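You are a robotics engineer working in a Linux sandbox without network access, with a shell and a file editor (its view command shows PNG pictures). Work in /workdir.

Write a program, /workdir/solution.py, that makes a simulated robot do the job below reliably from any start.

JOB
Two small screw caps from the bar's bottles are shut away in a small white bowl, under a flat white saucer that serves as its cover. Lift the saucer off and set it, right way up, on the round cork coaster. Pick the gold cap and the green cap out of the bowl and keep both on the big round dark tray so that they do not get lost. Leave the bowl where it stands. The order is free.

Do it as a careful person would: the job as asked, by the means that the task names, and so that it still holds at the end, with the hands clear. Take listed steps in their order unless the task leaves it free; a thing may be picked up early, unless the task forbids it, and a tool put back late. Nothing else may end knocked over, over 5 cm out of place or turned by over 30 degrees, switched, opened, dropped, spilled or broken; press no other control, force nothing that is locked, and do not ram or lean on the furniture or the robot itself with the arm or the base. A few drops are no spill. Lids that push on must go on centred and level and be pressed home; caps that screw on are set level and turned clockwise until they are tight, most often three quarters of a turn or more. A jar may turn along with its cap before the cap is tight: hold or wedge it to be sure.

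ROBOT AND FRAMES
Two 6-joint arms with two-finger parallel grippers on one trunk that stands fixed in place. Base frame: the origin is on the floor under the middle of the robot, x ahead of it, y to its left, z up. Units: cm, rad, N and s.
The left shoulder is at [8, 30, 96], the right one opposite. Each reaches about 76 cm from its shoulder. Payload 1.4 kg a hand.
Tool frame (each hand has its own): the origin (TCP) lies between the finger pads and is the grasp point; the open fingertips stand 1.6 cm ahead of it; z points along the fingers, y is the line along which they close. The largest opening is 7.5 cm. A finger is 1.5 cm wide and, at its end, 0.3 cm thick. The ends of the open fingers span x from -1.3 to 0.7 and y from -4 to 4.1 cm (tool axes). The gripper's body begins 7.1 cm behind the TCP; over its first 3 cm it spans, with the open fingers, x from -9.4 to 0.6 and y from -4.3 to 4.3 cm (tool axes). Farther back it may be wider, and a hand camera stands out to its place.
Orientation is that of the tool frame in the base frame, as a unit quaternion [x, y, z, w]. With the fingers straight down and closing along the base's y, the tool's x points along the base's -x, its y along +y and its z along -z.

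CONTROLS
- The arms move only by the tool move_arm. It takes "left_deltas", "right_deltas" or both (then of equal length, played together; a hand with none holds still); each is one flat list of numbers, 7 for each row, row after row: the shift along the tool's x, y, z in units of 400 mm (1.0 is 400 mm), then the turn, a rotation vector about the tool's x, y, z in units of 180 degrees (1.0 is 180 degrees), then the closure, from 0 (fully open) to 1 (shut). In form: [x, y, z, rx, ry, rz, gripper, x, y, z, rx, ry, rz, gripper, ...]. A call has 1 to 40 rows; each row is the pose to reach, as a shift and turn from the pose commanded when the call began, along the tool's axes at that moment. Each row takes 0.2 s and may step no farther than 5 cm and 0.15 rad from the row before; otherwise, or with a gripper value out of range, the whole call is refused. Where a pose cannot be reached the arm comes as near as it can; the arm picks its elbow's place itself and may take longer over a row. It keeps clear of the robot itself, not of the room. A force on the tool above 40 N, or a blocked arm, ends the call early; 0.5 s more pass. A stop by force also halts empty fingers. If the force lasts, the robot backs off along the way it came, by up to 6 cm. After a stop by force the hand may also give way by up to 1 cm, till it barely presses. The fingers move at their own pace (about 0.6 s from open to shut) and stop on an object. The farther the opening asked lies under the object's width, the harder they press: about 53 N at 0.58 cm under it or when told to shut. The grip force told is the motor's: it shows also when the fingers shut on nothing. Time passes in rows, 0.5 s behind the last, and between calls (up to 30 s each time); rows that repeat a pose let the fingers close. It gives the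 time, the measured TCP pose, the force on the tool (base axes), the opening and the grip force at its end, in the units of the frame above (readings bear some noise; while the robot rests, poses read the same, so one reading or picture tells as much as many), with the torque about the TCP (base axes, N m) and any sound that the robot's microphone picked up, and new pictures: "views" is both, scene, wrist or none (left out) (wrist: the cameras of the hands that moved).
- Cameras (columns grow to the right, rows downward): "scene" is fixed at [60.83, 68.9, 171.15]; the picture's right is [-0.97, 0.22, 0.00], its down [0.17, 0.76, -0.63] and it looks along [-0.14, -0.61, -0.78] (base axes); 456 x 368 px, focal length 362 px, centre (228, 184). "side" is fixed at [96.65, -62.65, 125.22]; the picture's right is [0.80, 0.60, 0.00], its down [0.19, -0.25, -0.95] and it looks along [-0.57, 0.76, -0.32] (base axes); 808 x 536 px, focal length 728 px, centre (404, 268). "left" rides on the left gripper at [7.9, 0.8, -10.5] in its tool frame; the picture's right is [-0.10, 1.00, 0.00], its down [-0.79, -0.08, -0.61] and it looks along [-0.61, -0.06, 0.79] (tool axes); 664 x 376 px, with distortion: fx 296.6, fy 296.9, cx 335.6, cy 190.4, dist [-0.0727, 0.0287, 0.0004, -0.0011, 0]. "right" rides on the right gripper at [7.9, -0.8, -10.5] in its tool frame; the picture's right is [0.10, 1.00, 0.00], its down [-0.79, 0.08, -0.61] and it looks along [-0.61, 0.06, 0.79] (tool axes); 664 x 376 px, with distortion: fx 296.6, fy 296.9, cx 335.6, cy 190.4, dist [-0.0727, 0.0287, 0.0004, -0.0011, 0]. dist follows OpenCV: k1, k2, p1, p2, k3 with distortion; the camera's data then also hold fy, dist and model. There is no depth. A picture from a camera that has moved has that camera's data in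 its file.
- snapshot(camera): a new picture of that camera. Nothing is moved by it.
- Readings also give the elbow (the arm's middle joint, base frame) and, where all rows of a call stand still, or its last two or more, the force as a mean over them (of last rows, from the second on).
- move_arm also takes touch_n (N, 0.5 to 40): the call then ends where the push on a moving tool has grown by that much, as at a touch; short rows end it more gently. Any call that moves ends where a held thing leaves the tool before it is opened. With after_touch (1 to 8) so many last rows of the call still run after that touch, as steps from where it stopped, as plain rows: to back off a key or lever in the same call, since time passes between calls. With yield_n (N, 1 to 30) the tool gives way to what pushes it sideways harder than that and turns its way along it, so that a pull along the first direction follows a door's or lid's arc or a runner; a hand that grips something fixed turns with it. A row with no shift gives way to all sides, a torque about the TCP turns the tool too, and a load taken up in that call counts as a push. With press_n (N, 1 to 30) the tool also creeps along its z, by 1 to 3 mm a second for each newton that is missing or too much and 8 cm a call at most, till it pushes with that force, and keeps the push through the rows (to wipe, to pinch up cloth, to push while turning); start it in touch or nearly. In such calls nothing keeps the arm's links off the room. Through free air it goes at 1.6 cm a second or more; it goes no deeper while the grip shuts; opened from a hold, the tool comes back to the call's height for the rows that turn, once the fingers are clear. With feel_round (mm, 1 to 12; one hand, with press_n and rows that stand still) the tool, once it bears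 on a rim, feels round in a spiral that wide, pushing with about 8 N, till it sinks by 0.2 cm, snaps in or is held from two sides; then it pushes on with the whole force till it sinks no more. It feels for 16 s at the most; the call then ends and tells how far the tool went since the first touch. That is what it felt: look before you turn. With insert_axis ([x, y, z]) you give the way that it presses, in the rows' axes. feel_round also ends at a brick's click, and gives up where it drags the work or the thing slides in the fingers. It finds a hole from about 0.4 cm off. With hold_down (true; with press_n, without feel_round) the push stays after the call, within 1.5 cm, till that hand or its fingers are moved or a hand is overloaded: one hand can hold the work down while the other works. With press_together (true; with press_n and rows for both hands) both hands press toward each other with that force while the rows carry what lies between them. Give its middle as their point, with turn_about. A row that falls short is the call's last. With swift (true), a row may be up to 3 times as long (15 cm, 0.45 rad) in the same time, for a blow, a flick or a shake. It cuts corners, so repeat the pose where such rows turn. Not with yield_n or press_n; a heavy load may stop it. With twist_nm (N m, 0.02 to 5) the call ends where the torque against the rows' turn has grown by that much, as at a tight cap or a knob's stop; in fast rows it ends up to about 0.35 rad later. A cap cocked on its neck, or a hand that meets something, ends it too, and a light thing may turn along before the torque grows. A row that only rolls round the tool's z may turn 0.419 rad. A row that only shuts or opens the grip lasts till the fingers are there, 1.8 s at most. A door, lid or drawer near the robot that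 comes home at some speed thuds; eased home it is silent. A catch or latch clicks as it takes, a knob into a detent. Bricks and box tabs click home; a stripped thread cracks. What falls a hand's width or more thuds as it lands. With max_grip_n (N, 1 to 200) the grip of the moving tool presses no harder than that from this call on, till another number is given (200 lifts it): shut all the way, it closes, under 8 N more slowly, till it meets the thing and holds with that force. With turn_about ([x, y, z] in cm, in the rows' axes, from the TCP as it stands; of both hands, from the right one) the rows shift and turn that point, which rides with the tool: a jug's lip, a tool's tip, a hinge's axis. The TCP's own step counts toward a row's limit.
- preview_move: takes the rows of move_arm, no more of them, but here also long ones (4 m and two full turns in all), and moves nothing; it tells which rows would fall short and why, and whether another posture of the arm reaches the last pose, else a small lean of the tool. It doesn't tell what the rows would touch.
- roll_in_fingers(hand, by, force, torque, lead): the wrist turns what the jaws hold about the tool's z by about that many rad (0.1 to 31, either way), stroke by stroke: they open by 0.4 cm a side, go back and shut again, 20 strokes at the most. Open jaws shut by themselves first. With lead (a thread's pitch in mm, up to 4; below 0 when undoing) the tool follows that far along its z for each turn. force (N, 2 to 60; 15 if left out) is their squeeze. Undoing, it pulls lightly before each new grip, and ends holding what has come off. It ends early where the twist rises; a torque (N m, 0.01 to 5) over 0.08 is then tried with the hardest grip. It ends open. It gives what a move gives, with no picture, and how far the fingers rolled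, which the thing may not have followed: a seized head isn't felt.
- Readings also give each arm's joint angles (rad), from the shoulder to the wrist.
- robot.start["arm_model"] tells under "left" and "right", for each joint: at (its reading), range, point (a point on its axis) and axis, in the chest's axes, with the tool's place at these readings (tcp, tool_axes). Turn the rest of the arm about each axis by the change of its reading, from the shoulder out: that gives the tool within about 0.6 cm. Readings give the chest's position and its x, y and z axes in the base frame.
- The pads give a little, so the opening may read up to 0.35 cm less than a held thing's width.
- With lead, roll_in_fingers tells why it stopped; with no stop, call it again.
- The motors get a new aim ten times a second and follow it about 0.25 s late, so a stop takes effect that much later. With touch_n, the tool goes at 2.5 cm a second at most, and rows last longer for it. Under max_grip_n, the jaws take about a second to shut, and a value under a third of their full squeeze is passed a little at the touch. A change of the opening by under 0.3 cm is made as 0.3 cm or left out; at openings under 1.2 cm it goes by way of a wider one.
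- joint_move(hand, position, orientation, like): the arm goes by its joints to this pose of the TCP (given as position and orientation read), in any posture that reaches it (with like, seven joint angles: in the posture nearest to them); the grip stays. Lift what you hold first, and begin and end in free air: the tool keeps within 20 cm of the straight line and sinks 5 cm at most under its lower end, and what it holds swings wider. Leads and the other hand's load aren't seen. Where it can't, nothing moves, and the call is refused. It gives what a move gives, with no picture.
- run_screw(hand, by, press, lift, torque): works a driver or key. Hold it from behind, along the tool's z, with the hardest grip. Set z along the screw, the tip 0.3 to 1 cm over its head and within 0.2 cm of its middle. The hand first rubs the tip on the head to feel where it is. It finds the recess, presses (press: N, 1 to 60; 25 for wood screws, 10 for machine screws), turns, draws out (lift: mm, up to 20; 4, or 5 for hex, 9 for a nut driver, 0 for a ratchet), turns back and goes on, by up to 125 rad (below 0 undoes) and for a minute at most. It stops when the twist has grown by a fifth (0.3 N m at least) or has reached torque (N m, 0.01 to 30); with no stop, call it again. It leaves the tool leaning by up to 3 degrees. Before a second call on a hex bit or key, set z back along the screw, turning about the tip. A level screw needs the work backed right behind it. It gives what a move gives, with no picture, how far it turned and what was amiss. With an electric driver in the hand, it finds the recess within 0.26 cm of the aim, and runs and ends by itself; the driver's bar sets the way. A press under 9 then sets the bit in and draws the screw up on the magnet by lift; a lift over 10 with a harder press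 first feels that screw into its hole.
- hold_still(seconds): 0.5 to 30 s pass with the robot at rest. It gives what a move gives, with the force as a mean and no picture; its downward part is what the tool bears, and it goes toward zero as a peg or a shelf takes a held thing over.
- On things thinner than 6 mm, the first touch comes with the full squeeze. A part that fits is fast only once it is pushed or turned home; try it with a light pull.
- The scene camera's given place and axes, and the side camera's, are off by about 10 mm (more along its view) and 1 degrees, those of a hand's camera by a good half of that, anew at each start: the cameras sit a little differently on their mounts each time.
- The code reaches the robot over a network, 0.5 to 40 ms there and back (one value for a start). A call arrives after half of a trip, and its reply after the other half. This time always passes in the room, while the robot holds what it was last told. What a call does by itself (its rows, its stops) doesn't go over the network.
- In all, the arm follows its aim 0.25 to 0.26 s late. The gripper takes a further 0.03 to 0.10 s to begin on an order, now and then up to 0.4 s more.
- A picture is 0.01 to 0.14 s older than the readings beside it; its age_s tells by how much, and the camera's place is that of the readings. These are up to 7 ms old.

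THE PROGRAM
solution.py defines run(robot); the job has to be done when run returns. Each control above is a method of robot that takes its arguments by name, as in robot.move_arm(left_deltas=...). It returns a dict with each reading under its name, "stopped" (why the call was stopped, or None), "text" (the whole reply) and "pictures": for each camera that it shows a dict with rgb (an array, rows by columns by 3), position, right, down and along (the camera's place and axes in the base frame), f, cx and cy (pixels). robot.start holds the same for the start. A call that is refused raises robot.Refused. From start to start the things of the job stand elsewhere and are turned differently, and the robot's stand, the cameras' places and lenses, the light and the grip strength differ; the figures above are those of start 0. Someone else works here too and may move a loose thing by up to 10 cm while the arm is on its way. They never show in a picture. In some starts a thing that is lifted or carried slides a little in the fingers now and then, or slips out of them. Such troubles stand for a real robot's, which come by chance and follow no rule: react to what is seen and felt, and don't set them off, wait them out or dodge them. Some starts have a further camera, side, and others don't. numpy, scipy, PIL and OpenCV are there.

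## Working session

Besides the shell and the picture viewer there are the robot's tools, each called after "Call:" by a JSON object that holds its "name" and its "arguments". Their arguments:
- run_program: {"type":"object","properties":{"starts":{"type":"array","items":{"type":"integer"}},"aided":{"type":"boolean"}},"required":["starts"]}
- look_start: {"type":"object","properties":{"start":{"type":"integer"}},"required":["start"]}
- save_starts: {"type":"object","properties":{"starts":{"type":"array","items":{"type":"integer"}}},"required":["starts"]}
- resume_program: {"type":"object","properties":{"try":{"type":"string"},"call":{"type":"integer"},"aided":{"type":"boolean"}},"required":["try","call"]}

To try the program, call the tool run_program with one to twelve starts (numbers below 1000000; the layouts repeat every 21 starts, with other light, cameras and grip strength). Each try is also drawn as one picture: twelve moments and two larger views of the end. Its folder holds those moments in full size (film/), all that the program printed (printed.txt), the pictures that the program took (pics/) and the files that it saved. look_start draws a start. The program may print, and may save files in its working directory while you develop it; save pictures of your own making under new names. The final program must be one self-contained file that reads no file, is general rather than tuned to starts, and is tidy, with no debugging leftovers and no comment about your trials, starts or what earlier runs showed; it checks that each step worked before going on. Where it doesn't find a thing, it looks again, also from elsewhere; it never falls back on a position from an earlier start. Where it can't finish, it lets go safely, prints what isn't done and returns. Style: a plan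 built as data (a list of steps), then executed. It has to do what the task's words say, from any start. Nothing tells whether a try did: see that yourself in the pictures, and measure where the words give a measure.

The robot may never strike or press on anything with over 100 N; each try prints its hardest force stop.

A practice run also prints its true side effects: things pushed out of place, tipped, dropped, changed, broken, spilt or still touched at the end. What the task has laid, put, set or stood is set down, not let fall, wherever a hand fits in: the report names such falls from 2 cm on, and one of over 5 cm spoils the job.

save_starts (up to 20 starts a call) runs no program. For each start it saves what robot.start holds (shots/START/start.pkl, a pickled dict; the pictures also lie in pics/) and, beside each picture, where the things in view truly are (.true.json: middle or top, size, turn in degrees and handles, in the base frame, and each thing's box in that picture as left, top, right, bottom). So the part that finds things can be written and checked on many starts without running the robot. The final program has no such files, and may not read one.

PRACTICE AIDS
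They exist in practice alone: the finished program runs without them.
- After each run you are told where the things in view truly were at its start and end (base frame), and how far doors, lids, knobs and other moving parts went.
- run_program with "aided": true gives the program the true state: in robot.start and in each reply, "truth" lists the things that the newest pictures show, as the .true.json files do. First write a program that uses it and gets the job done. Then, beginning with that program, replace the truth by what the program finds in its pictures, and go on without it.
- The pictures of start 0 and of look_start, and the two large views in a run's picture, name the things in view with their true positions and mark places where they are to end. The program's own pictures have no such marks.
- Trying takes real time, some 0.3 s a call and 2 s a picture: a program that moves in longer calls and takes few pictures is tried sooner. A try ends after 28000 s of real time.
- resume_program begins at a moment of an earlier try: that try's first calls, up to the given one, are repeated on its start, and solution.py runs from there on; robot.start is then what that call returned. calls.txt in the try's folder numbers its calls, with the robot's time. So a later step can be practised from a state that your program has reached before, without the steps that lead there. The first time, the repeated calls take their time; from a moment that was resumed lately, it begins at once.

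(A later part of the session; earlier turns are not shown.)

Call:
{"name": "run_program", "arguments": {"starts": [0,6,14,9], "aided": true}}

```text
start 0: the program crashed; ended at 0 s after 0 calls; force stops 0; side effects: none; picture: runs/004_start0/film.png
truly, at the start (base frame, cm): lemon slice dish middle [63.0, 4.0, 93.8], turned 90.0 degrees; spare coaster middle [53.5, -24.4, 90.3], turned 94.0 degrees; round tray middle [54.7, 33.2, 91.2], turned -180.0 degrees; bar spoon middle [76.6, -29.5, 91.4], turned 91.0 degrees; top bar drawer unit drawer middle [69.5, -49.5, 77.7], slid to 0.0 (shut 0.0, open 47.5); lemon half middle [59.0, -61.5, 94.0], turned -170.0 degrees; berry bowl middle [63.0, 4.0, 91.4], turned 90.0 degrees; lemon half middle [53.0, -70.0, 94.0], turned 140.0 degrees; wooden board middle [56.5, -70.0, 91.1], turned 93.0 degrees; second bar drawer unit drawer middle [69.5, -49.5, 63.4], slid to 0.0 (shut 0.0, open 47.5); spirit measure middle [79.5, -12.5, 95.4], turned 90.0 degrees; shot glass middle [75.5, -56.5, 93.0], turned 90.0 degrees
truly, at the end (base frame, cm): lemon slice dish middle [63.0, 4.0, 93.8], turned 90.0 degrees; spare coaster middle [53.5, -24.4, 90.3], turned 94.0 degrees; round tray middle [54.7, 33.2, 91.2], turned -180.0 degrees; bar spoon middle [76.6, -29.5, 91.4], turned 91.0 degrees; top bar drawer unit drawer middle [69.5, -49.5, 77.7], slid to 0.0 (shut 0.0, open 47.5); lemon half middle [59.0, -61.5, 94.0], turned -170.0 degrees; berry bowl middle [63.0, 4.0, 91.4], turned 90.0 degrees; lemon half middle [53.0, -70.0, 94.0], turned 140.0 degrees; wooden board middle [56.5, -70.0, 91.1], turned 93.0 degrees; second bar drawer unit drawer middle [69.5, -49.5, 63.4], slid to 0.0 (shut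 0.0, open 47.5); spirit measure middle [79.5, -12.5, 95.4], turned 90.0 degrees; shot glass middle [75.5, -56.5, 93.0], turned 90.0 degrees
truly, parts that move: top bar drawer unit drawer slides from 0 (shut) to 475 (open) mm: 0 at the start, 0 to 0 on the way, 0 at the end; second bar drawer unit drawer slides from 0 (shut) to 475 (open) mm: 0 at the start, 0 to 0 on the way, 0 at the end
Traceback (most recent call last):
  File "solution.py", line 130, in run
    x=X(robot)
  File "solution.py", line 86, in __init__
    s.truth={}; s.caps=[]; s.note(robot.start); s.holding=False
                           ~~~~~~^^^^^^^^^^^^^
  File "solution.py", line 96, in note
    if n in s.truth and np.linalg.norm(np.subtract(th['centre'],s.truth[n]['centre']))>.6 and not(s.holding and 'dish' in n): print('MOVED',n,s.truth[n]['centre'],th['centre'],th.get('tilt'),s.r['time_s'])
                                                                                                  ^^^^^^^^^
AttributeError: 'X' object has no attribute 'holding'

start 6: the program ran to its end; ended at 107 s after 122 calls; force stops 0; side effects: spare coaster was pushed out of place; berry dish was to be left alone; picture: runs/004_start6/film.png
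truly, at the start (base frame, cm): lemon slice dish middle [63.0, -6.0, 93.8], turned 90.0 degrees; spare coaster middle [67.3, -30.7, 90.3], turned 76.0 degrees; round tray middle [55.5, 23.7, 91.2], turned -85.0 degrees; berry bowl middle [63.0, -6.0, 91.4], turned 90.0 degrees; bar spoon middle [76.6, -39.5, 91.4], turned 91.0 degrees; spirit measure middle [79.5, -22.5, 95.4], turned 90.0 degrees; top bar drawer unit drawer middle [69.5, -59.5, 77.7], slid to 0.0 (shut 0.0, open 47.5); right glass cupboard door middle [49.7, 44.6, 51.0], turned to 0.0 degrees (shut 0.0, open 108.0)
truly, at the end (base frame, cm): lemon slice dish middle [62.0, -39.5, 91.2], turned 55.0 degrees; spare coaster middle [61.4, -48.5, 90.3], turned 61.0 degrees; lid middle [47.9, 15.3, 91.4], turned 72.0 degrees; round tray middle [53.7, 21.6, 91.2], turned -88.0 degrees; lid middle [53.5, 10.5, 91.4], turned 154.0 degrees; lemon half middle [59.0, -71.5, 94.0], turned -170.0 degrees; lemon half middle [53.0, -80.0, 94.0], turned 140.0 degrees; wooden board middle [56.5, -80.0, 91.1], turned 93.0 degrees
truly, parts that move: top bar drawer unit drawer slides from 0 (shut) to 475 (open) mm: 0 at the start, 0 to 0 on the way, 0 at the end; right glass cupboard door turns from 0 (shut) to 108 (open) degrees: 0 at the start, 0 to 0 on the way, 0 at the end; second bar drawer unit drawer slides from 0 (shut) to 475 (open) mm: 0 at the start, 0 to 0 on the way, 0 at the end
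 -0.45 -0.09] c-m [ 0.04 -0.04  1.08] F [-3.8, -2.4, -2.8] open 3.0 14.6 None t 90.7
MOVED bar mat [89.8, -32.3, 90.5] [88.8, 13.0, 90.5] 0 90.7
MOVED bar mat [88.8, 13.0, 90.5] [89.8, -32.3, 90.5] 0 90.7
MOVED bar mat [89.8, -32.3, 90.5] [88.8, 13.0, 90.5] 0 90.7
MOVED bar mat [88.8, 13.0, 90.5] [89.8, -32.3, 90.5] 0 90.7
MOVED bar mat [89.8, -32.3, 90.5] [88.8, 13.0, 90.5] 0 93.7
cover right want [53.4  11.05 96.18] err [ 0.33 -0.13  1.55] rot [ 0.73 -1.65 -1.18] c-m [-0.17  0.14 -0.47] F [-10.0, -9.7, -4.3] open 3.0 14.5 None t 93.7
cover+ right want [53.4  11.05 96.18] err [-0.08  0.02  0.2 ] rot [ 0.28 -0.16  0.08] c-m [-0.1   0.11 -0.67] F [6.9, 4.9, 3.6] open 3.0 14.6 None t 94.6
cdown right want [54.16 11.71 92.18] err [-0.03  0.16  0.81] rot [ 0.46 -0.57  0.62] c-m [-0.11 -0.07 -1.49] F [4.4, 3.3, 3.9] open 3.0 14.8 None t 96.5
cdown+ right want [54.16 11.71 92.18] err [0.25 0.34 0.77] rot [ 1.11 -1.15  0.56] c-m [-0.37 -0.43 -2.26] F [7.0, 5.5, 4.9] open 3.01 14.4 None t 97.2
cdown+ right want [54.16 11.71 92.18] err [0.22 0.31 0.68] rot [ 0.98 -1.15  0.24] c-m [-0.63 -0.77 -2.92] F [-3.9, -3.2, 2.7] open 3.0 14.6 None t 97.9
cdown+ right want [54.16 11.71 92.18] err [0.24 0.27 0.65] rot [ 1.05 -0.91 -0.11] c-m [-0.91 -1.08 -3.54] F [-5.9, -5.9, 1.6] open 3.0 14.7 None t 98.7
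cdown+ right want [54.16 11.71 92.18] err [0.3  0.23 0.62] rot [ 0.97 -0.83  0.01] c-m [-1.26 -1.35 -4.12] F [-8.5, -7.5, 1.9] open 3.0 15.3 None t 99.4
open right want [54.46 11.94 92.8 ] err [-0.01 -0.06  0.  ] rot [-0.2   0.09 -0.21] c-m [-1.25 -1.29 -4.12] F [-5.5, -4.5, 2.7] open 5.2 0.0 None t 100.7
MOVED round tray [54.5, 22.6, 91.2] [53.7, 21.6, 91.2] 0 102.8
cback right want [ 48.87   7.12 101.18] err [-0.25 -0.23 -3.71] rot [-4.64  5.19 -0.2 ] c-m [-0.26 -0.29  0.42] F [5.1, 4.8, 3.2] open 5.2 0.1 None t 102.8
MOVED lemon half [53.0, -80.0, 94.0] [59.0, -71.5, 94.0] 0 107.4
MOVED lemon half [59.0, -71.5, 94.0] [53.0, -80.0, 94.0] 0 107.4
park right want [ 30.57 -47.21 106.  ] err [-0.27 -0.18  0.34] rot [-0.53 -0.44 -0.28] c-m [-0.12 -0.04  0.18] F [-2.0, 2.3, -3.1] open 7.5 0.0 None t 107.4
MOVED lemon half [53.0, -80.0, 94.0] [59.0, -71.5, 94.0] 0 107.4
MOVED lemon half [59.0, -71.5, 94.0] [53.0, -80.0, 94.0] 0 107.4
[{'name': 'lid', 'centre': [47.9, 15.3, 91.4], 'size': [3.1, 3.1, 2.0], 'yaw': 72.0, 'tilt': 0, 'foot_top_z': [90.4, 92.4]}, {'name': 'lid', 'centre': [53.5, 10.5, 91.4], 'size': [3.1, 3.1, 2.0], 'yaw': 154.0, 'tilt': 0, 'foot_top_z': [90.4, 92.4]}]

start 14: the program ran to its end; ended at 25 s after 29 calls; force stops 0; side effects: none; picture: runs/004_start14/film.png
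truly, at the start (base frame, cm): lemon slice dish middle [58.0, -6.0, 93.8], turned 90.0 degrees; spare coaster middle [46.9, -27.6, 90.3], turned -66.0 degrees; round tray middle [50.0, 30.8, 91.2], turned -1.0 degrees; berry bowl middle [58.0, -6.0, 91.4], turned 90.0 degrees; bar spoon middle [71.6, -39.5, 91.4], turned 91.0 degrees; spirit measure middle [74.5, -22.5, 95.4], turned 90.0 degrees
truly, at the end (base frame, cm): lemon slice dish middle [58.6, -5.5, 93.8], turned 91.0 degrees; spare coaster middle [46.9, -27.6, 90.3], turned -66.0 degrees; round tray middle [50.0, 30.8, 91.2], turned -1.0 degrees; berry bowl middle [58.0, -6.0, 91.4], turned 90.0 degrees; cut rocks glass middle [75.0, 0.0, 95.8], turned 80.0 degrees; spirit measure middle [74.5, -22.5, 95.4], turned 90.0 degrees; bar spoon middle [71.6, -39.5, 91.4], turned 91.0 degrees; steel shaker middle [79.5, -32.5, 99.8], turned 90.0 degrees; bar mat middle [83.8, 13.0, 90.5], turned 90.0 degrees; bar mat middle [84.8, -32.3, 90.5], turned 90.0 degrees; kitchen scale tare button middle [44.4, 84.5, 91.9], slid to -0.0 (shut 0.0, open 0.2); small shaker tin middle [92.5, -26.5, 97.4], turned 90.0 degrees; ice scoop middle [87.3, 17.8, 93.3], turned -96.0 degrees
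truly, parts that move: kitchen scale tare button slides from 0 (shut) to 2 (open) mm: -0 at the start, -0 to -0 on the way, -0 at the end
0 37.6 stopped in row 1 (right hand): the held thing left the tool; the commanded pose is now the measured one t 20.2
LOST time_s: 20.2
left_position: [30.51, 47.11, 105.68]
left_orientation: [-0.293, 0.942, 0.049, 0.158]
left_force: [-0.2, 0.5, 0.1]
left_moment: [-0.01, -0.01, -0.02]
left_opening: 7.49
left_grasp_force: 0.1
left_joint angles: [-0.611, 0.003, 0.0, 1.508, 1.297, 1.569, -0.005]
left_elbow: [7.68, 31.21, 122.4]
right_position: [52.18, -8.65, 96.51]
right_orientation: [0.806, -0.514, 0.158, -0.246]
right_force: [-0.2, 1.3, -0.4]
right_moment: [-0.01, 0.05, -0.01]
right_opening: 0.0
right_grasp_force: 37.6
right_joint angles: [0.539, 0.419, 0.0, 1.538, 0.593, 1.63, -1.484]
right_elbow: [16.89, -23.5, 120.09]
right joints allow a turn about the tool's z of: [3.665, -0.524]
chest position: [0.01, 0.0, 96.0]
chest axes: [[1.0, 0.0, 0.0], [0.0, 1.0, 0.0], [0.0, 0.0, 1.0]]
stopped in row 1 (right hand): the held thing left the tool; the commanded pose is now the measured one
MOVED bar mat [84.8, -32.3, 90.5] [83.8, 13.0, 90.5] 0 20.2
MOVED bar mat [83.8, 13.0, 90.5] [84.8, -32.3, 90.5] 0 20.2
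MOVED bar mat [84.8, -32.3, 90.5] [83.8, 13.0, 90.5] 0 20.2
MOVED bar mat [83.8, 13.0, 90.5] [84.8, -32.3, 90.5] 0 20.2
[] {'name': 'lemon slice dish', 'centre': [58.6, -5.5, 93.8], 'size': [13.6, 13.3, 1.8], 'yaw': 91.0, 'tilt': 0, 'foot_top_z': [92.9, 94.7]}
MOVED bar mat [84.8, -32.3, 90.5] [83.8, 13.0, 90.5] 0 21.7
MOVED bar mat [83.8, 13.0, 90.5] [84.8, -32.3, 90.5] 0 21.7
MOVED bar mat [84.8, -32.3, 90.5] [83.8, 13.0, 90.5] 0 21.7
MOVED bar mat [83.8, 13.0, 90.5] [84.8, -32.3, 90.5] 0 21.7
MOVED bar mat [84.8, -32.3, 90.5] [83.8, 13.0, 90.5] 0 21.7
MOVED bar mat [83.8, 13.0, 90.5] [84.8, -32.3, 90.5] 0 21.7
[] {'name': 'lemon slice dish', 'centre': [58.6, -5.5, 93.8], 'size': [13.6, 13.3, 1.8], 'yaw': 91.0, 'tilt': 0, 'foot_top_z': [92.9, 94.7]}
MOVED bar mat [84.8, -32.3, 90.5] [83.8, 13.0, 90.5] 0 23.3
MOVED bar mat [83.8, 13.0, 90.5] [84.8, -32.3, 90.5] 0 23.3
MOVED bar mat [84.8, -32.3, 90.5] [83.8, 13.0, 90.5] 0 23.3
MOVED bar mat [83.8, 13.0, 90.5] [84.8, -32.3, 90.5] 0 23.3
MOVED bar mat [84.8, -32.3, 90.5] [83.8, 13.0, 90.5] 0 23.3
MOVED bar mat [83.8, 13.0, 90.5] [84.8, -32.3, 90.5] 0 23.3
[] {'name': 'lemon slice dish', 'centre': [58.6, -5.5, 93.8], 'size': [13.6, 13.3, 1.8], 'yaw': 91.0, 'tilt': 0, 'foot_top_z': [92.9, 94.7]}
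MOVED bar mat [84.8, -32.3, 90.5] [83.8, 13.0, 90.5] 0 24.8
MOVED bar mat [83.8, 13.0, 90.5] [84.8, -32.3, 90.5] 0 24.8

start 9: the program ran to its end; ended at 103 s after 117 calls; force stops 0; side effects: spare coaster tipped; spare coaster on the floor; slice dish broken; spare coaster was pushed out of place; picture: runs/004_start9/film.png
truly, at the start (base frame, cm): lemon slice dish middle [53.0, -11.0, 93.8], turned 90.0 degrees; spare coaster middle [46.4, -32.1, 90.3], turned 86.0 degrees; round tray middle [45.3, 15.2, 91.2], turned -91.0 degrees; berry bowl middle [53.0, -11.0, 91.4], turned 90.0 degrees; right glass cupboard door middle [39.7, 39.6, 51.0], turned to 0.0 degrees (shut 0.0, open 108.0); spirit measure middle [69.5, -27.5, 95.4], turned 90.0 degrees; bar spoon middle [66.6, -44.5, 91.4], turned 91.0 degrees; cut rocks glass middle [70.0, -5.0, 95.8], turned 80.0 degrees
truly, at the end (base frame, cm): lemon slice dish middle [-629.1, 795.0, -6000.2], turned 119.0 degrees; spare coaster middle [16.4, -26.3, 0.3], turned 75.0 degrees; lid middle [39.9, 5.3, 91.4], turned 127.0 degrees; round tray middle [43.4, 10.9, 91.2], turned -96.0 degrees; lid middle [43.6, 9.0, 91.4], turned 137.0 degrees; lemon half middle [49.0, -76.5, 94.0], turned -170.0 degrees; bar spoon middle [66.6, -44.5, 91.4], turned 91.0 degrees; lemon half middle [43.0, -85.0, 94.0], turned 140.0 degrees; berry bowl middle [51.7, -11.4, 91.4], turned 84.0 degrees; top bar drawer unit drawer middle [59.5, -64.5, 77.7], slid to 0.0 (shut 0.0, open 47.5); wooden board middle [46.5, -85.0, 91.1], turned 93.0 degrees; kitchen scale middle [48.0, 85.0, 90.9], turned -90.0 degrees; spirit measure middle [69.5, -27.5, 95.4], turned 90.0 degrees
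truly, parts that move: right glass cupboard door turns from 0 (shut) to 108 (open) degrees: 0 at the start, 0 to 0 on the way, 0 at the end; top bar drawer unit drawer slides from 0 (shut) to 475 (open) mm: 0 at the start, 0 to 0 on the way, 0 at the end; kitchen scale tare button slides from 0 (shut) to 2 (open) mm: -0 at the start, -0 to -0 on the way, -0 at the end
.0, -1.8] open 2.98 15.0 None t 86.7
MOVED bar mat [79.8, -37.3, 90.5] [78.8, 8.0, 90.5] 0 87.4
MOVED bar mat [78.8, 8.0, 90.5] [79.8, -37.3, 90.5] 0 87.4
clift+ right want [ 52.47 -11.76  96.32] err [0.08 0.03 0.59] rot [ 0.37 -0.76 -0.09] c-m [ 0.16 -0.08 -0.37] F [-5.4, -2.8, -1.6] open 2.98 15.1 None t 87.4
MOVED bar mat [79.8, -37.3, 90.5] [78.8, 8.0, 90.5] 0 87.4
MOVED bar mat [78.8, 8.0, 90.5] [79.8, -37.3, 90.5] 0 87.4
MOVED bar mat [79.8, -37.3, 90.5] [78.8, 8.0, 90.5] 0 87.4
MOVED bar mat [78.8, 8.0, 90.5] [79.8, -37.3, 90.5] 0 87.4
MOVED bar mat [79.8, -37.3, 90.5] [78.8, 8.0, 90.5] 0 90.6
cover right want [44.63 13.02 96.32] err [ 0.27 -0.25 -0.1 ] rot [-0.25 -0.27 -0.45] c-m [-0.2   0.14 -0.52] F [-8.5, -9.6, -3.9] open 2.98 14.6 None t 90.6
cdown right want [45.3  13.77 92.32] err [0.04 0.05 1.27] rot [ 0.56 -0.66  0.05] c-m [-0.29  0.06 -1.81] F [6.3, 5.4, 5.9] open 2.98 15.2 None t 92.3
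cdown+ right want [45.3  13.77 92.32] err [0.37 0.42 1.22] rot [ 1.68 -1.47  0.13] c-m [-0.69 -0.39 -3.03] F [4.8, 5.8, 8.8] open 2.98 15.4 None t 93.1
cdown+ right want [45.3  13.77 92.32] err [0.33 0.39 1.09] rot [ 1.46 -1.33  0.23] c-m [-1.08 -0.84 -4.08] F [-8.9, -8.2, 3.6] open 2.98 15.2 None t 93.9
cdown+ right want [45.3  13.77 92.32] err [0.32 0.41 1.07] rot [ 1.49 -1.32  0.13] c-m [-1.47 -1.34 -5.1 ] F [4.0, 4.1, 11.1] open 2.98 15.0 None t 94.6
cdown+ right want [45.3  13.77 92.32] err [0.26 0.45 1.03] rot [ 1.63 -1.37  0.15] c-m [-1.82 -1.89 -6.05] F [3.8, 4.2, 12.3] open 2.98 15.0 None t 95.4
open right want [45.56 14.22 93.35] err [-0.16  0.35  0.05] rot [0.54 0.04 0.34] c-m [-1.66 -2.24 -6.1 ] F [1.9, 2.6, 11.1] open 5.27 0.0 None t 96.7
MOVED round tray [46.4, 14.4, 91.2] [43.4, 10.9, 91.2] 0 99.0
cback right want [ 40.62   8.56 101.32] err [-0.78 -0.96 -5.29] rot [-7.9   7.01  0.32] c-m [ 0.07 -0.09  0.43] F [-5.5, -5.9, -3.8] open 5.29 0.1 None t 99.0
MOVED lemon half [49.0, -76.5, 94.0] [43.0, -85.0, 94.0] 0 103.3
park right want [ 30.57 -47.2  106.  ] err [-0.59  0.11  0.29] rot [-0.45 -0.75 -0.64] c-m [-0.   -0.1   0.05] F [-2.4, 3.2, -4.2] open 7.5 0.1 None t 103.3
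MOVED lemon half [43.0, -85.0, 94.0] [49.0, -76.5, 94.0] 0 103.3
MOVED lemon half [49.0, -76.5, 94.0] [43.0, -85.0, 94.0] 0 103.3
[{'name': 'lid', 'centre': [39.9, 5.3, 91.4], 'size': [3.1, 3.1, 2.0], 'yaw': 127.0, 'tilt': 0, 'foot_top_z': [90.4, 92.4]}, {'name': 'lid', 'centre': [43.6, 9.0, 91.4], 'size': [3.1, 3.1, 2.0], 'yaw': 137.0, 'tilt': 0, 'foot_top_z': [90.4, 92.4]}]
```

```bash
cd /workdir/runs; for s in 9 6; do echo == $s; grep -v "bar mat\|lemon half" 004_start$s/printed.txt | sed 's/ right want/ /; s/None t/t/' | cut -c1-190 | head -52; done; echo == 14;  grep -v "bar mat\|lemon half" 004_start14/printed.txt | cut -c1-190 | sed -n 12,24p
```

```text
== 9
up left want [ 29.43  37.86 101.  ] err [-0.18 -0.11 -0.3 ] rot [-0.11  0.57  0.12] c-m [0.18 0.11 0.3 ] F [0.2, -1.6, -2.0] open 7.5 0.0 t 1.6
park left want [ 30.57  47.22 106.  ] err [ 0.1  -0.09  0.14] rot [-0.22  0.23 -0.79] c-m [0.05 0.18 0.19] F [-1.6, -1.5, -3.0] open 7.5 0.1 t 3.3
up  [ 30.07 -24.43 101.  ] err [ 0.04 -0.03 -0.11] rot [0.11 0.46 0.  ] c-m [-0.05  0.04  0.11] F [-3.1, -1.7, -3.0] open 7.5 0.1 t 4.8
park  [ 30.57 -47.2  106.  ] err [-0.23  0.19  0.1 ] rot [ 0.   -0.12  0.02] c-m [ 0.14 -0.14  0.06] F [-4.0, 2.8, -4.9] open 7.5 0.1 t 7.0
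survey  [ 41.35 -23.16 110.  ] err [ 0.12 -0.19  0.05] rot [ 0.09 -0.71 -0.63] c-m [0.01 0.05 0.03] F [0.3, -0.6, -0.5] open 7.5 0.1 t 9.4
s12  [ 40.6  -16.01 104.76] err [-0.04 -0.2  -0.14] rot [-0.57  0.99  0.14] c-m [-0.06  0.23  0.15] F [3.1, 3.2, 1.5] open 7.5 0.0 t 12.8
s4  [ 44.75 -14.33  98.13] err [-0.09  0.29  0.74] rot [ 0.73 -1.11  0.33] c-m [ 0.08  0.01 -0.53] F [-0.9, 1.4, 1.6] open 2.62 0.0 t 13.9
s4+  [ 44.75 -14.33  98.13] err [ 0.06  0.03 -0.14] rot [-0.15 -0.13  0.03] c-m [ 0.01 -0.03 -0.39] F [-2.0, -0.9, -0.1] open 2.62 0.1 t 14.7
s0  [ 46.82 -13.5   94.82] err [-0.    0.07  0.58] rot [ 0.12 -0.84 -0.11] c-m [-0.02 -0.1  -1.  ] F [-4.9, -3.4, 5.9] open 2.62 0.2 t 16.0
s0+  [ 46.82 -13.5   94.82] err [0.27 0.1  0.53] rot [ 0.36 -0.82  0.23] c-m [-0.3  -0.2  -1.53] F [-7.2, -2.9, 3.0] open 2.65 0.7 t 16.8
s0+  [ 46.82 -13.5   94.82] err [0.3  0.11 0.52] rot [ 0.34 -0.9   0.05] c-m [-0.62 -0.32 -2.04] F [-2.2, -0.2, 5.3] open 2.65 0.0 t 17.5
s0+  [ 46.82 -13.5   94.82] err [0.29 0.13 0.48] rot [ 0.49 -0.87  0.09] c-m [-0.93 -0.45 -2.51] F [-1.8, 0.1, 6.9] open 2.65 0.1 t 18.2
s0+  [ 46.82 -13.5   94.82] err [0.31 0.14 0.44] rot [ 0.4  -1.07 -0.02] c-m [-1.27 -0.6  -2.93] F [-1.3, 1.4, 6.8] open 2.65 0.7 t 19.1
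MOVED lemon slice dish [53.4, -10.8, 93.8] [54.1, -11.3, 93.9] 2 20.4
shut  [ 47.13 -13.36  95.26] err [0.7  0.29 0.55] rot [ 0.49 -1.99  0.21] c-m [-1.97 -0.89 -3.48] F [-2.0, 0.6, 7.0] open 0.29 57.1 t 20.4
lift  [ 46.82 -13.5   96.42] err [ 0.36  0.12 -0.51] rot [-0.37 -0.54  0.45] c-m [-2.25 -0.97 -2.83] F [-2.2, -1.8, 2.3] open 0.29 57.2 t 21.4
lift+  [ 46.82 -13.5   96.42] err [ 0.15  0.03 -0.39] rot [-0.29  0.36  0.18] c-m [-2.33 -0.97 -2.4 ] F [0.5, 0.6, 0.7] open 0.29 57.2 t 22.1
lift+  [ 46.82 -13.5   96.42] err [ 0.1  -0.   -0.34] rot [-0.18  0.46  0.06] c-m [-2.37 -0.95 -2.05] F [-0.2, 1.4, 0.3] open 0.29 56.9 t 22.8
mid  [ 42.95 -23.71  94.72] err [-1.58 -0.44 -0.55] rot [-0.93  4.15  0.03] c-m [-1.1  -0.47 -0.72] F [3.1, 1.8, 0.7] open 0.29 57.1 t 24.6
MOVED spare coaster [46.2, -32.4, 90.3] [40.8, -40.1, 90.3] 0 26.1
over  [ 39.55 -32.    95.02] err [-1.14 -0.16 -0.82] rot [-0.71  3.57 -0.3 ] c-m [-0.07 -0.26  0.28] F [2.7, 2.1, -0.8] open 0.29 57.1 t 26.1
over+  [ 39.55 -32.    95.02] err [-0.6  -0.09 -0.57] rot [-0.28  1.63 -0.48] c-m [ 0.52 -0.19  0.87] F [1.9, -0.3, -2.6] open 0.29 56.9 t 26.9
over+  [ 39.55 -32.    95.02] err [-0.23 -0.05 -0.22] rot [ 0.12  0.36 -0.52] c-m [ 0.73 -0.14  1.11] F [2.1, 0.9, -2.4] open 0.29 56.9 t 27.6
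MOVED spare coaster [40.8, -40.1, 90.3] [38.2, -44.1, 90.3] 0 30.6
down  [ 34.4  -38.24  92.52] err [1.51 0.04 1.22] rot [-0.12 -3.68  1.27] c-m [-0.64 -0.2  -0.37] F [1.2, 2.3, 2.0] open 0.29 57.2 t 30.6
down+  [ 34.4  -38.24  92.52] err [ 1.12 -0.3   1.11] rot [-0.88 -3.37  0.26] c-m [-1.77  0.13 -1.47] F [1.3, 0.8, 3.6] open 0.29 57.6 t 31.4
down+  [ 34.4  -38.24  92.52] err [ 1.05 -0.23  1.05] rot [-0.7  -3.31 -0.03] c-m [-2.89  0.41 -2.43] F [6.2, -1.2, 4.8] open 0.29 56.9 t 32.1
down+  [ 34.4  -38.24  92.52] err [ 0.84 -0.14  0.91] rot [-0.71 -2.69  0.03] c-m [-3.85  0.6  -3.19] F [2.0, -0.8, 5.1] open 0.29 57.7 t 32.9
down+  [ 34.4  -38.24  92.52] err [ 0.5  -0.19  0.87] rot [-0.69 -1.94  0.  ] c-m [-4.49  0.85 -3.9 ] F [3.8, 0.0, 8.3] open 0.29 57.0 t 33.6
press  [ 34.4  -38.24  92.02] err [ 0.47 -0.15  1.18] rot [-1.15 -1.88 -0.14] c-m [-5.22  1.09 -4.94] F [-0.5, -0.6, 13.8] open 0.29 56.9 t 34.3
open  [ 34.87 -38.39  93.2 ] err [-0.25  0.03 -0.34] rot [ 0.19  0.41 -0.13] c-m [-4.97  1.06 -4.6 ] F [-2.9, 1.3, 13.2] open 1.66 0.0 t 35.7
MOVED lemon slice dish [41.9, -39.9, 91.4] [-629.1, 795.0, -6000.2] 104 37.8
MOVED spare coaster [37.6, -44.7, 90.3] [16.4, -26.4, 0.9] 173 37.8
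back  [ 27.96 -36.37 102.46] err [-2.46  0.3  -3.59] rot [ 4.  13.8 -1.1] c-m [-0.04  0.09  0.41] F [0.4, -0.3, -1.8] open 1.68 0.1 t 37.8
   TEXT heard: crash, thud
MOVED spare coaster [16.4, -26.4, 0.9] [16.4, -26.3, 0.3] 180 37.8
bowl  [ 40.  -16.4 104. ] err [-0.19 -0.31  0.39] rot [-0.01 -0.23 -0.2 ] c-m [0.15 0.35 0.2 ] F [-5.2, -1.5, -3.0] open 7.5 0.0 t 40.2
[{'name': 'lid', 'centre': [51.0, -11.3, 91.5], 'size': [3.1, 3.1, 2.0], 'yaw': 89.0, 'tilt': 0, 'foot_top_z': [90.5, 92.5]}, {'name': 'lid', 'centre': [55.0, -11.3, 91.5], 'size': [3.1, 3.1
right [ 2.55 26.  ] {'cf': np.float64(0.6065760265035555), 'cb': np.float64(5.819471957874285), 'ct': np.float64(7.084614065858901), 'm': np.float64(5.977949797914936)} (np.float64(7.349), a
c9  [ 43.56 -11.63 101.58] err [0.16 0.29 0.27] rot [ 0.53 -0.48  0.27] c-m [-0.02  0.09 -0.03] F [-5.5, -4.7, -4.5] open 7.5 0.1 t 41.6
c6  [ 47.55 -11.45  98.58] err [-0.31 -0.04  0.03] rot [-0.3   0.23 -0.27] c-m [ 0.27  0.1  -0.09] F [-6.9, -3.3, -3.3] open 4.81 0.0 t 42.6
c3  [ 49.35 -11.37  95.58] err [ 0.04 -0.05  0.08] rot [ 0.12  0.24 -0.06] c-m [ 0.22  0.15 -0.18] F [-0.6, 0.2, 1.0] open 4.81 0.0 t 43.6
c0  [ 50.55 -11.32  92.58] err [0.27 0.44 0.55] rot [ 0.5  -0.59 -0.09] c-m [-0.04 -0.28 -0.73] F [-0.2, -0.2, 2.5] open 4.81 0.1 t 45.2
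c0+  [ 50.55 -11.32  92.58] err [0.24 0.35 0.46] rot [ 0.63 -0.83  0.41] c-m [-0.29 -0.64 -1.18] F [2.3, 2.1, 3.9] open 4.79 0.0 t 45.9
c0+  [ 50.55 -11.32  92.58] err [0.23 0.3  0.42] rot [ 0.66 -1.17  0.3 ] c-m [-0.53 -0.95 -1.59] F [-4.6, 0.5, 3.1] open 4.79 0.0 t 46.7
c0+  [ 50.55 -11.32  92.58] err [0.25 0.25 0.39] rot [ 0.66 -1.06  0.3 ] c-m [-0.8  -1.21 -1.96] F [-0.6, 1.9, 4.1] open 4.79 0.1 t 47.5
c0+  [ 50.55 -11.32  92.58] err [0.25 0.25 0.35] rot [ 0.77 -0.83  0.32] c-m [-1.07 -1.47 -2.28] F [-8.1, -1.5, 2.4] open 4.79 0.1 t 48.2
shut  [ 50.8  -11.07  92.93] err [ 0.   -0.44 -0.06] rot [-0.96  0.45 -0.46] c-m [-1.07 -1.03 -2.22] F [-6.0, -1.2, 3.5] open 3.0 16.5 t 51.4
MOVED berry bowl [53.1, -10.9, 91.4] [51.9, -11.6, 91.4] 0 52.7
clift  [ 49.55 -11.36  96.38] err [-0.74 -0.87 -2.63] rot [-2.25  4.16 -0.35] c-m [-0.09 -0.01  0.48] F [-2.5, -1.2, -1.9] open 3.0 16.6 t 52.7
clift+  [ 49.55 -11.36  96.38] err [-0.21 -0.29 -0.66] rot [-0.81  1.02 -0.15] c-m [0.12 0.27 1.14] F [-6.1, -3.1, -3.4] open 3.0 16.2 t 53.4
clift+  [ 49.55 -11.36  96.38] err [-0.07 -0.16  0.01] rot [-0.1   0.34 -0.11] c-m [0.18 0.42 1.14] F [-2.0, -1.7, -3.4] open 3.0 16.6 t 54.2
== 6
up left want [ 30.77  30.13 101.  ] err [-0.09  0.12 -0.33] rot [-0.    0.46  0.12] c-m [ 0.09 -0.12  0.33] F [-1.5, 0.9, -2.3] open 7.5 0.0 t 1.5
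park left want [ 30.57  47.21 106.  ] err [-0.14 -0.18  0.26] rot [ 0.07 -0.07 -0.48] c-m [0.23 0.06 0.07] F [-3.6, -3.1, -4.4] open 7.5 0.0 t 3.2
up  [ 39.84 -29.98 101.  ] err [ 0.01 -0.04  0.04] rot [-0.11 -0.12 -0.11] c-m [-0.02  0.02 -0.05] F [-9.3, 0.5, -5.0] open 7.5 0.1 t 4.8
park  [ 30.57 -47.21 106.  ] err [ 0.16  0.07 -0.1 ] rot [-0.04  0.87 -0.05] c-m [-0.17 -0.06  0.03] F [-0.4, -0.4, -0.2] open 7.5 0.1 t 6.7
survey  [ 41.32 -23.04 110.  ] err [-0.13 -0.09  0.55] rot [-0.01 -1.08 -0.16] c-m [-0.11  0.03 -0.31] F [-1.8, -0.5, -1.5] open 7.5 0.1 t 9.1
s12  [ 50.68 -11.19 104.76] err [-0.26 -0.12  0.32] rot [ 0.22 -0.18 -0.01] c-m [ 0.07  0.2  -0.65] F [0.6, -0.9, 2.1] open 7.5 0.1 t 12.4
s4  [54.8  -9.45 98.13] err [-0.35  0.08 -0.54] rot [-0.22  0.51  0.15] c-m [ 0.35  0.13 -0.15] F [-6.0, -2.1, -0.5] open 2.62 0.1 t 13.6
s4+  [54.8  -9.45 98.13] err [ 0.14  0.1  -0.09] rot [ 0.13 -0.12 -0.02] c-m [ 0.21  0.02 -0.05] F [-4.7, -1.7, -2.3] open 2.62 0.1 t 14.3
s0  [56.86 -8.59 94.82] err [-0.22 -0.04  0.01] rot [-0.12  0.35 -0.07] c-m [ 0.42  0.07 -0.07] F [-2.3, 0.0, 0.5] open 2.62 0.1 t 15.7
s0+  [56.86 -8.59 94.82] err [0.15 0.17 0.07] rot [-0.03  0.03 -0.15] c-m [ 0.27 -0.09 -0.14] F [-5.5, -1.9, -1.7] open 2.62 0.1 t 16.4
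s0+  [56.86 -8.59 94.82] err [0.29 0.15 0.14] rot [ 0.04 -0.4   0.18] c-m [-0.02 -0.24 -0.29] F [1.6, 0.8, 1.8] open 2.62 0.1 t 17.1
s0+  [56.86 -8.59 94.82] err [ 0.25  0.09 -0.02] rot [ 0.16 -0.48  0.14] c-m [-0.27 -0.32 -0.27] F [7.4, 4.0, 2.7] open 2.63 0.3 t 17.8
s0+  [56.86 -8.59 94.82] err [ 0.22  0.08 -0.03] rot [ 0.16 -0.48  0.14] c-m [-0.49 -0.4  -0.25] F [8.2, 5.9, 3.5] open 2.63 0.0 t 18.5
MOVED lemon slice dish [63.0, -6.0, 93.8] [63.6, -5.6, 94.5] 9 20.0
shut  [57.08 -8.51 94.79] err [0.86 0.44 1.76] rot [ 1.84 -3.52  0.  ] c-m [-1.35 -0.84 -2.01] F [1.3, 1.0, 0.6] open 0.67 52.9 t 20.0
lift  [56.86 -8.59 96.42] err [0.32 0.2  0.67] rot [ 0.62 -1.49  0.12] c-m [-1.68 -1.03 -2.57] F [0.9, 1.4, 1.3] open 0.67 52.4 t 21.0
lift+  [56.86 -8.59 96.42] err [0.33 0.15 0.65] rot [ 0.68 -1.4   0.15] c-m [-2.08 -1.21 -3.18] F [0.8, 0.7, 2.9] open 0.67 52.7 t 21.7
lift+  [56.86 -8.59 96.42] err [0.3  0.11 0.57] rot [ 0.5  -1.02  0.21] c-m [-2.46 -1.35 -3.7 ] F [-1.3, -0.3, 3.3] open 0.67 52.4 t 22.4
lift+  [56.86 -8.59 96.42] err [0.22 0.14 0.48] rot [ 0.47 -0.86  0.22] c-m [-2.76 -1.51 -4.12] F [1.7, 1.8, 4.3] open 0.67 52.3 t 23.1
lift+  [56.86 -8.59 96.42] err [0.14 0.15 0.33] rot [ 0.34 -0.6   0.18] c-m [-2.98 -1.69 -4.4 ] F [1.1, 0.4, 3.2] open 0.68 52.9 t 23.8
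MOVED berry bowl [62.7, -6.2, 91.4] [63.0, -7.0, 91.5] 1 25.8
mid  [ 58.92 -21.87  94.22] err [-0.95 -0.08 -0.51] rot [-2.79  1.91  0.73] c-m [-2.63 -1.81 -3.07] F [3.9, 3.4, 3.6] open 0.68 53.3 t 25.8
MOVED spare coaster [67.3, -30.7, 90.3] [67.2, -40.1, 90.3] 0 27.3
over  [ 60.64 -30.62  95.02] err [-0.96 -0.96 -0.67] rot [-1.7   2.32 -0.38] c-m [-1.78 -0.9  -2.48] F [-7.0, 0.3, 0.0] open 0.59 52.8 t 27.3
over+  [ 60.64 -30.62  95.02] err [-0.65 -0.73 -0.65] rot [-0.95  2.06 -0.91] c-m [-1.04 -0.2  -1.94] F [-8.9, -1.2, 0.5] open 0.59 52.8 t 28.0
over+  [ 60.64 -30.62  95.02] err [-0.48 -0.43 -0.58] rot [-0.52  1.47 -0.95] c-m [-0.51  0.21 -1.39] F [-3.0, -1.2, 1.4] open 0.59 53.1 t 28.7
over+  [ 60.64 -30.62  95.02] err [-0.36 -0.21 -0.59] rot [ 0.11  1.41 -0.5 ] c-m [-0.14  0.41 -0.82] F [-3.6, -0.8, 2.1] open 0.59 53.2 t 29.5
over+  [ 60.64 -30.62  95.02] err [-0.16  0.06 -0.6 ] rot [0.45 0.72 0.03] c-m [ 0.03  0.34 -0.22] F [5.7, 1.0, 1.9] open 0.59 53.2 t 30.2
MOVED spare coaster [67.5, -40.1, 90.3] [66.6, -47.6, 90.3] 1 33.3
down  [ 60.93 -39.02  92.52] err [0.79 0.75 1.23] rot [-0.02 -2.41  1.83] c-m [-0.66 -0.38 -1.56] F [-8.6, 1.2, 0.1] open 0.59 53.2 t 33.3
MOVED spare coaster [66.6, -47.6, 90.3] [66.3, -48.2, 90.3] 1 34.0
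down+  [ 60.93 -39.02  92.52] err [0.67 0.21 1.16] rot [-0.53 -2.24  0.74] c-m [-1.41 -0.56 -2.7 ] F [0.0, 1.2, 3.7] open 0.59 53.4 t 34.0
down+  [ 60.93 -39.02  92.52] err [0.64 0.2  1.03] rot [-0.4  -2.17  0.6 ] c-m [-2.15 -0.72 -3.68] F [-2.9, 1.8, 5.1] open 0.59 52.9 t 34.7
down+  [ 60.93 -39.02  92.52] err [0.66 0.15 0.9 ] rot [-0.24 -2.08  0.4 ] c-m [-2.94 -0.81 -4.5 ] F [-6.3, 3.3, 3.8] open 0.59 52.4 t 35.5
down+  [ 60.93 -39.02  92.52] err [0.61 0.07 0.86] rot [-0.3  -1.84  0.37] c-m [-3.69 -0.81 -5.25] F [-1.1, 2.7, 7.3] open 0.59 52.8 t 36.2
press  [ 60.93 -39.02  92.02] err [ 0.65 -0.17  1.01] rot [-0.85 -2.16 -0.13] c-m [-4.59 -0.55 -6.13] F [-2.5, 3.2, 6.7] open 0.6 53.4 t 37.0
open  [ 61.58 -39.19  93.03] err [-0.7  -0.11 -0.78] rot [ 0.82  1.55 -0.8 ] c-m [-3.89 -0.44 -5.35] F [-0.2, 1.9, 8.2] open 1.66 0.0 t 38.3
MOVED lemon slice dish [68.1, -39.2, 91.2] [62.0, -39.5, 91.2] 4 40.7
MOVED spare coaster [66.3, -48.8, 90.3] [61.4, -48.5, 90.3] 0 40.7
back  [ 54.3  -37.93 102.46] err [-1.71 -0.62 -4.87] rot [ 2.09 12.36 -2.03] c-m [ 0.02 -0.05  0.67] F [0.6, 0.3, -2.9] open 1.7 0.0 t 40.7
bowl  [ 50.02 -12.24 104.  ] err [-0.02  0.03  0.97] rot [ 0.39 -1.    0.03] c-m [ 0.06 -0.1  -0.24] F [-7.3, -2.5, -5.8] open 7.5 0.1 t 43.2
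[{'name': 'lid', 'centre': [61.7, -9.6, 91.5], 'size': [3.1, 3.1, 2.0], 'yaw': 87.0, 'tilt': 0, 'foot_top_z': [90.5, 92.5]}, {'name': 'lid', 'centre': [65.2, -8.3, 91.5], 'size': [3.1, 3.1, 
right [60.12 48.  ] {'cf': np.float64(-0.2757057507754359), 'cb': np.float64(5.108343765296948), 'ct': np.float64(1.9830974857467538), 'm': np.float64(2.607051619208458)} (np.float64(6.836),
c9  [ 57.99 -16.06 101.38] err [ 0.   -0.07 -0.07] rot [-0.39 -0.69 -0.43] c-m [ 0.03 -0.08 -0.16] F [-10.9, -0.8, -4.7] open 7.5 0.0 t 45.1
c6  [ 59.98 -12.59  98.38] err [-0.14  0.    0.06] rot [0.24 0.76 0.48] c-m [ 0.13 -0.07 -0.23] F [-3.3, -0.5, -0.6] open 4.8 0.0 t 46.0
c3  [ 60.88 -11.03  95.38] err [0.25 0.01 0.43] rot [ 0.11 -0.68  0.09] c-m [-0.11 -0.08 -0.66] F [-5.6, -0.9, 0.5] open 4.8 0.0 t 46.9
c3+  [ 60.88 -11.03  95.38] err [ 0.07  0.   -0.41] rot [ 0.15  0.16 -0.16] c-m [-0.18 -0.08 -0.25] F [9.7, 0.8, 4.2] open 4.8 0.0 t 47.6
c3+  [ 60.88 -11.03  95.38] err [ 0.07 -0.04 -0.43] rot [ 0.04  0.34 -0.11] c-m [-0.25 -0.04  0.18] F [-2.4, -1.4, -0.2] open 4.8 0.0 t 48.4
c3+  [ 60.88 -11.03  95.38] err [ 0.02  0.   -0.37] rot [-0.09  0.15 -0.22] c-m [-0.27 -0.04  0.55] F [7.6, 1.5, 0.4] open 4.8 0.1 t 49.1
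c3+  [ 60.88 -11.03  95.38] err [-0.13 -0.01 -0.39] rot [-0.2   0.55 -0.21] c-m [-0.14 -0.03  0.94] F [-5.2, -1.0, -2.0] open 4.8 0.1 t 49.8
c0  [61.48 -9.99 92.38] err [-0.03 -0.22  1.85] rot [ 0.31 -1.21  0.33] c-m [-0.1   0.19 -0.9 ] F [-7.7, -2.5, -1.3] open 4.8 0.1 t 51.1
c0+  [61.48 -9.99 92.38] err [0.34 0.39 1.24] rot [ 0.75 -1.97  0.32] c-m [-0.46 -0.21 -2.14] F [-6.2, -2.1, 2.2] open 4.8 0.1 t 51.8
== 14
shut right want [52.05 -8.83 94.9 ] err [ 0.01  0.01 -0.02] rot [0. 0. 0.] c-m [ 0.35  0.05 -0.02] F [-2.2, -0.7, -0.5] open 0.26 53.1 None t 17.7
lift right want [51.95 -8.79 96.42] err [-0.3  -0.18 -1.24] rot [-0.78  1.29  0.01] c-m [0.64 0.22 1.21] F [-2.8, -2.1, -2.3] open 0.26 53.4 None t 18.6
lift+ right want [51.95 -8.79 96.42] err [0.23 0.14 0.09] rot [-0.09 -0.05  0.14] c-m [0.37 0.06 1.13] F [-0.2, 1.3, -0.4] open 0.0 37.6 stopped in row 1 (right hand): the held thing left th
LOST time_s: 20.2
left_position: [30.51, 47.11, 105.68]
left_orientation: [-0.293, 0.942, 0.049, 0.158]
left_force: [-0.2, 0.5, 0.1]
left_moment: [-0.01, -0.01, -0.02]
left_opening: 7.49
left_grasp_force: 0.1
left_joint angles: [-0.611, 0.003, 0.0, 1.508, 1.297, 1.569, -0.005]
left_elbow: [7.68, 31.21, 122.4]
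right_position: [52.18, -8.65, 96.51]
```

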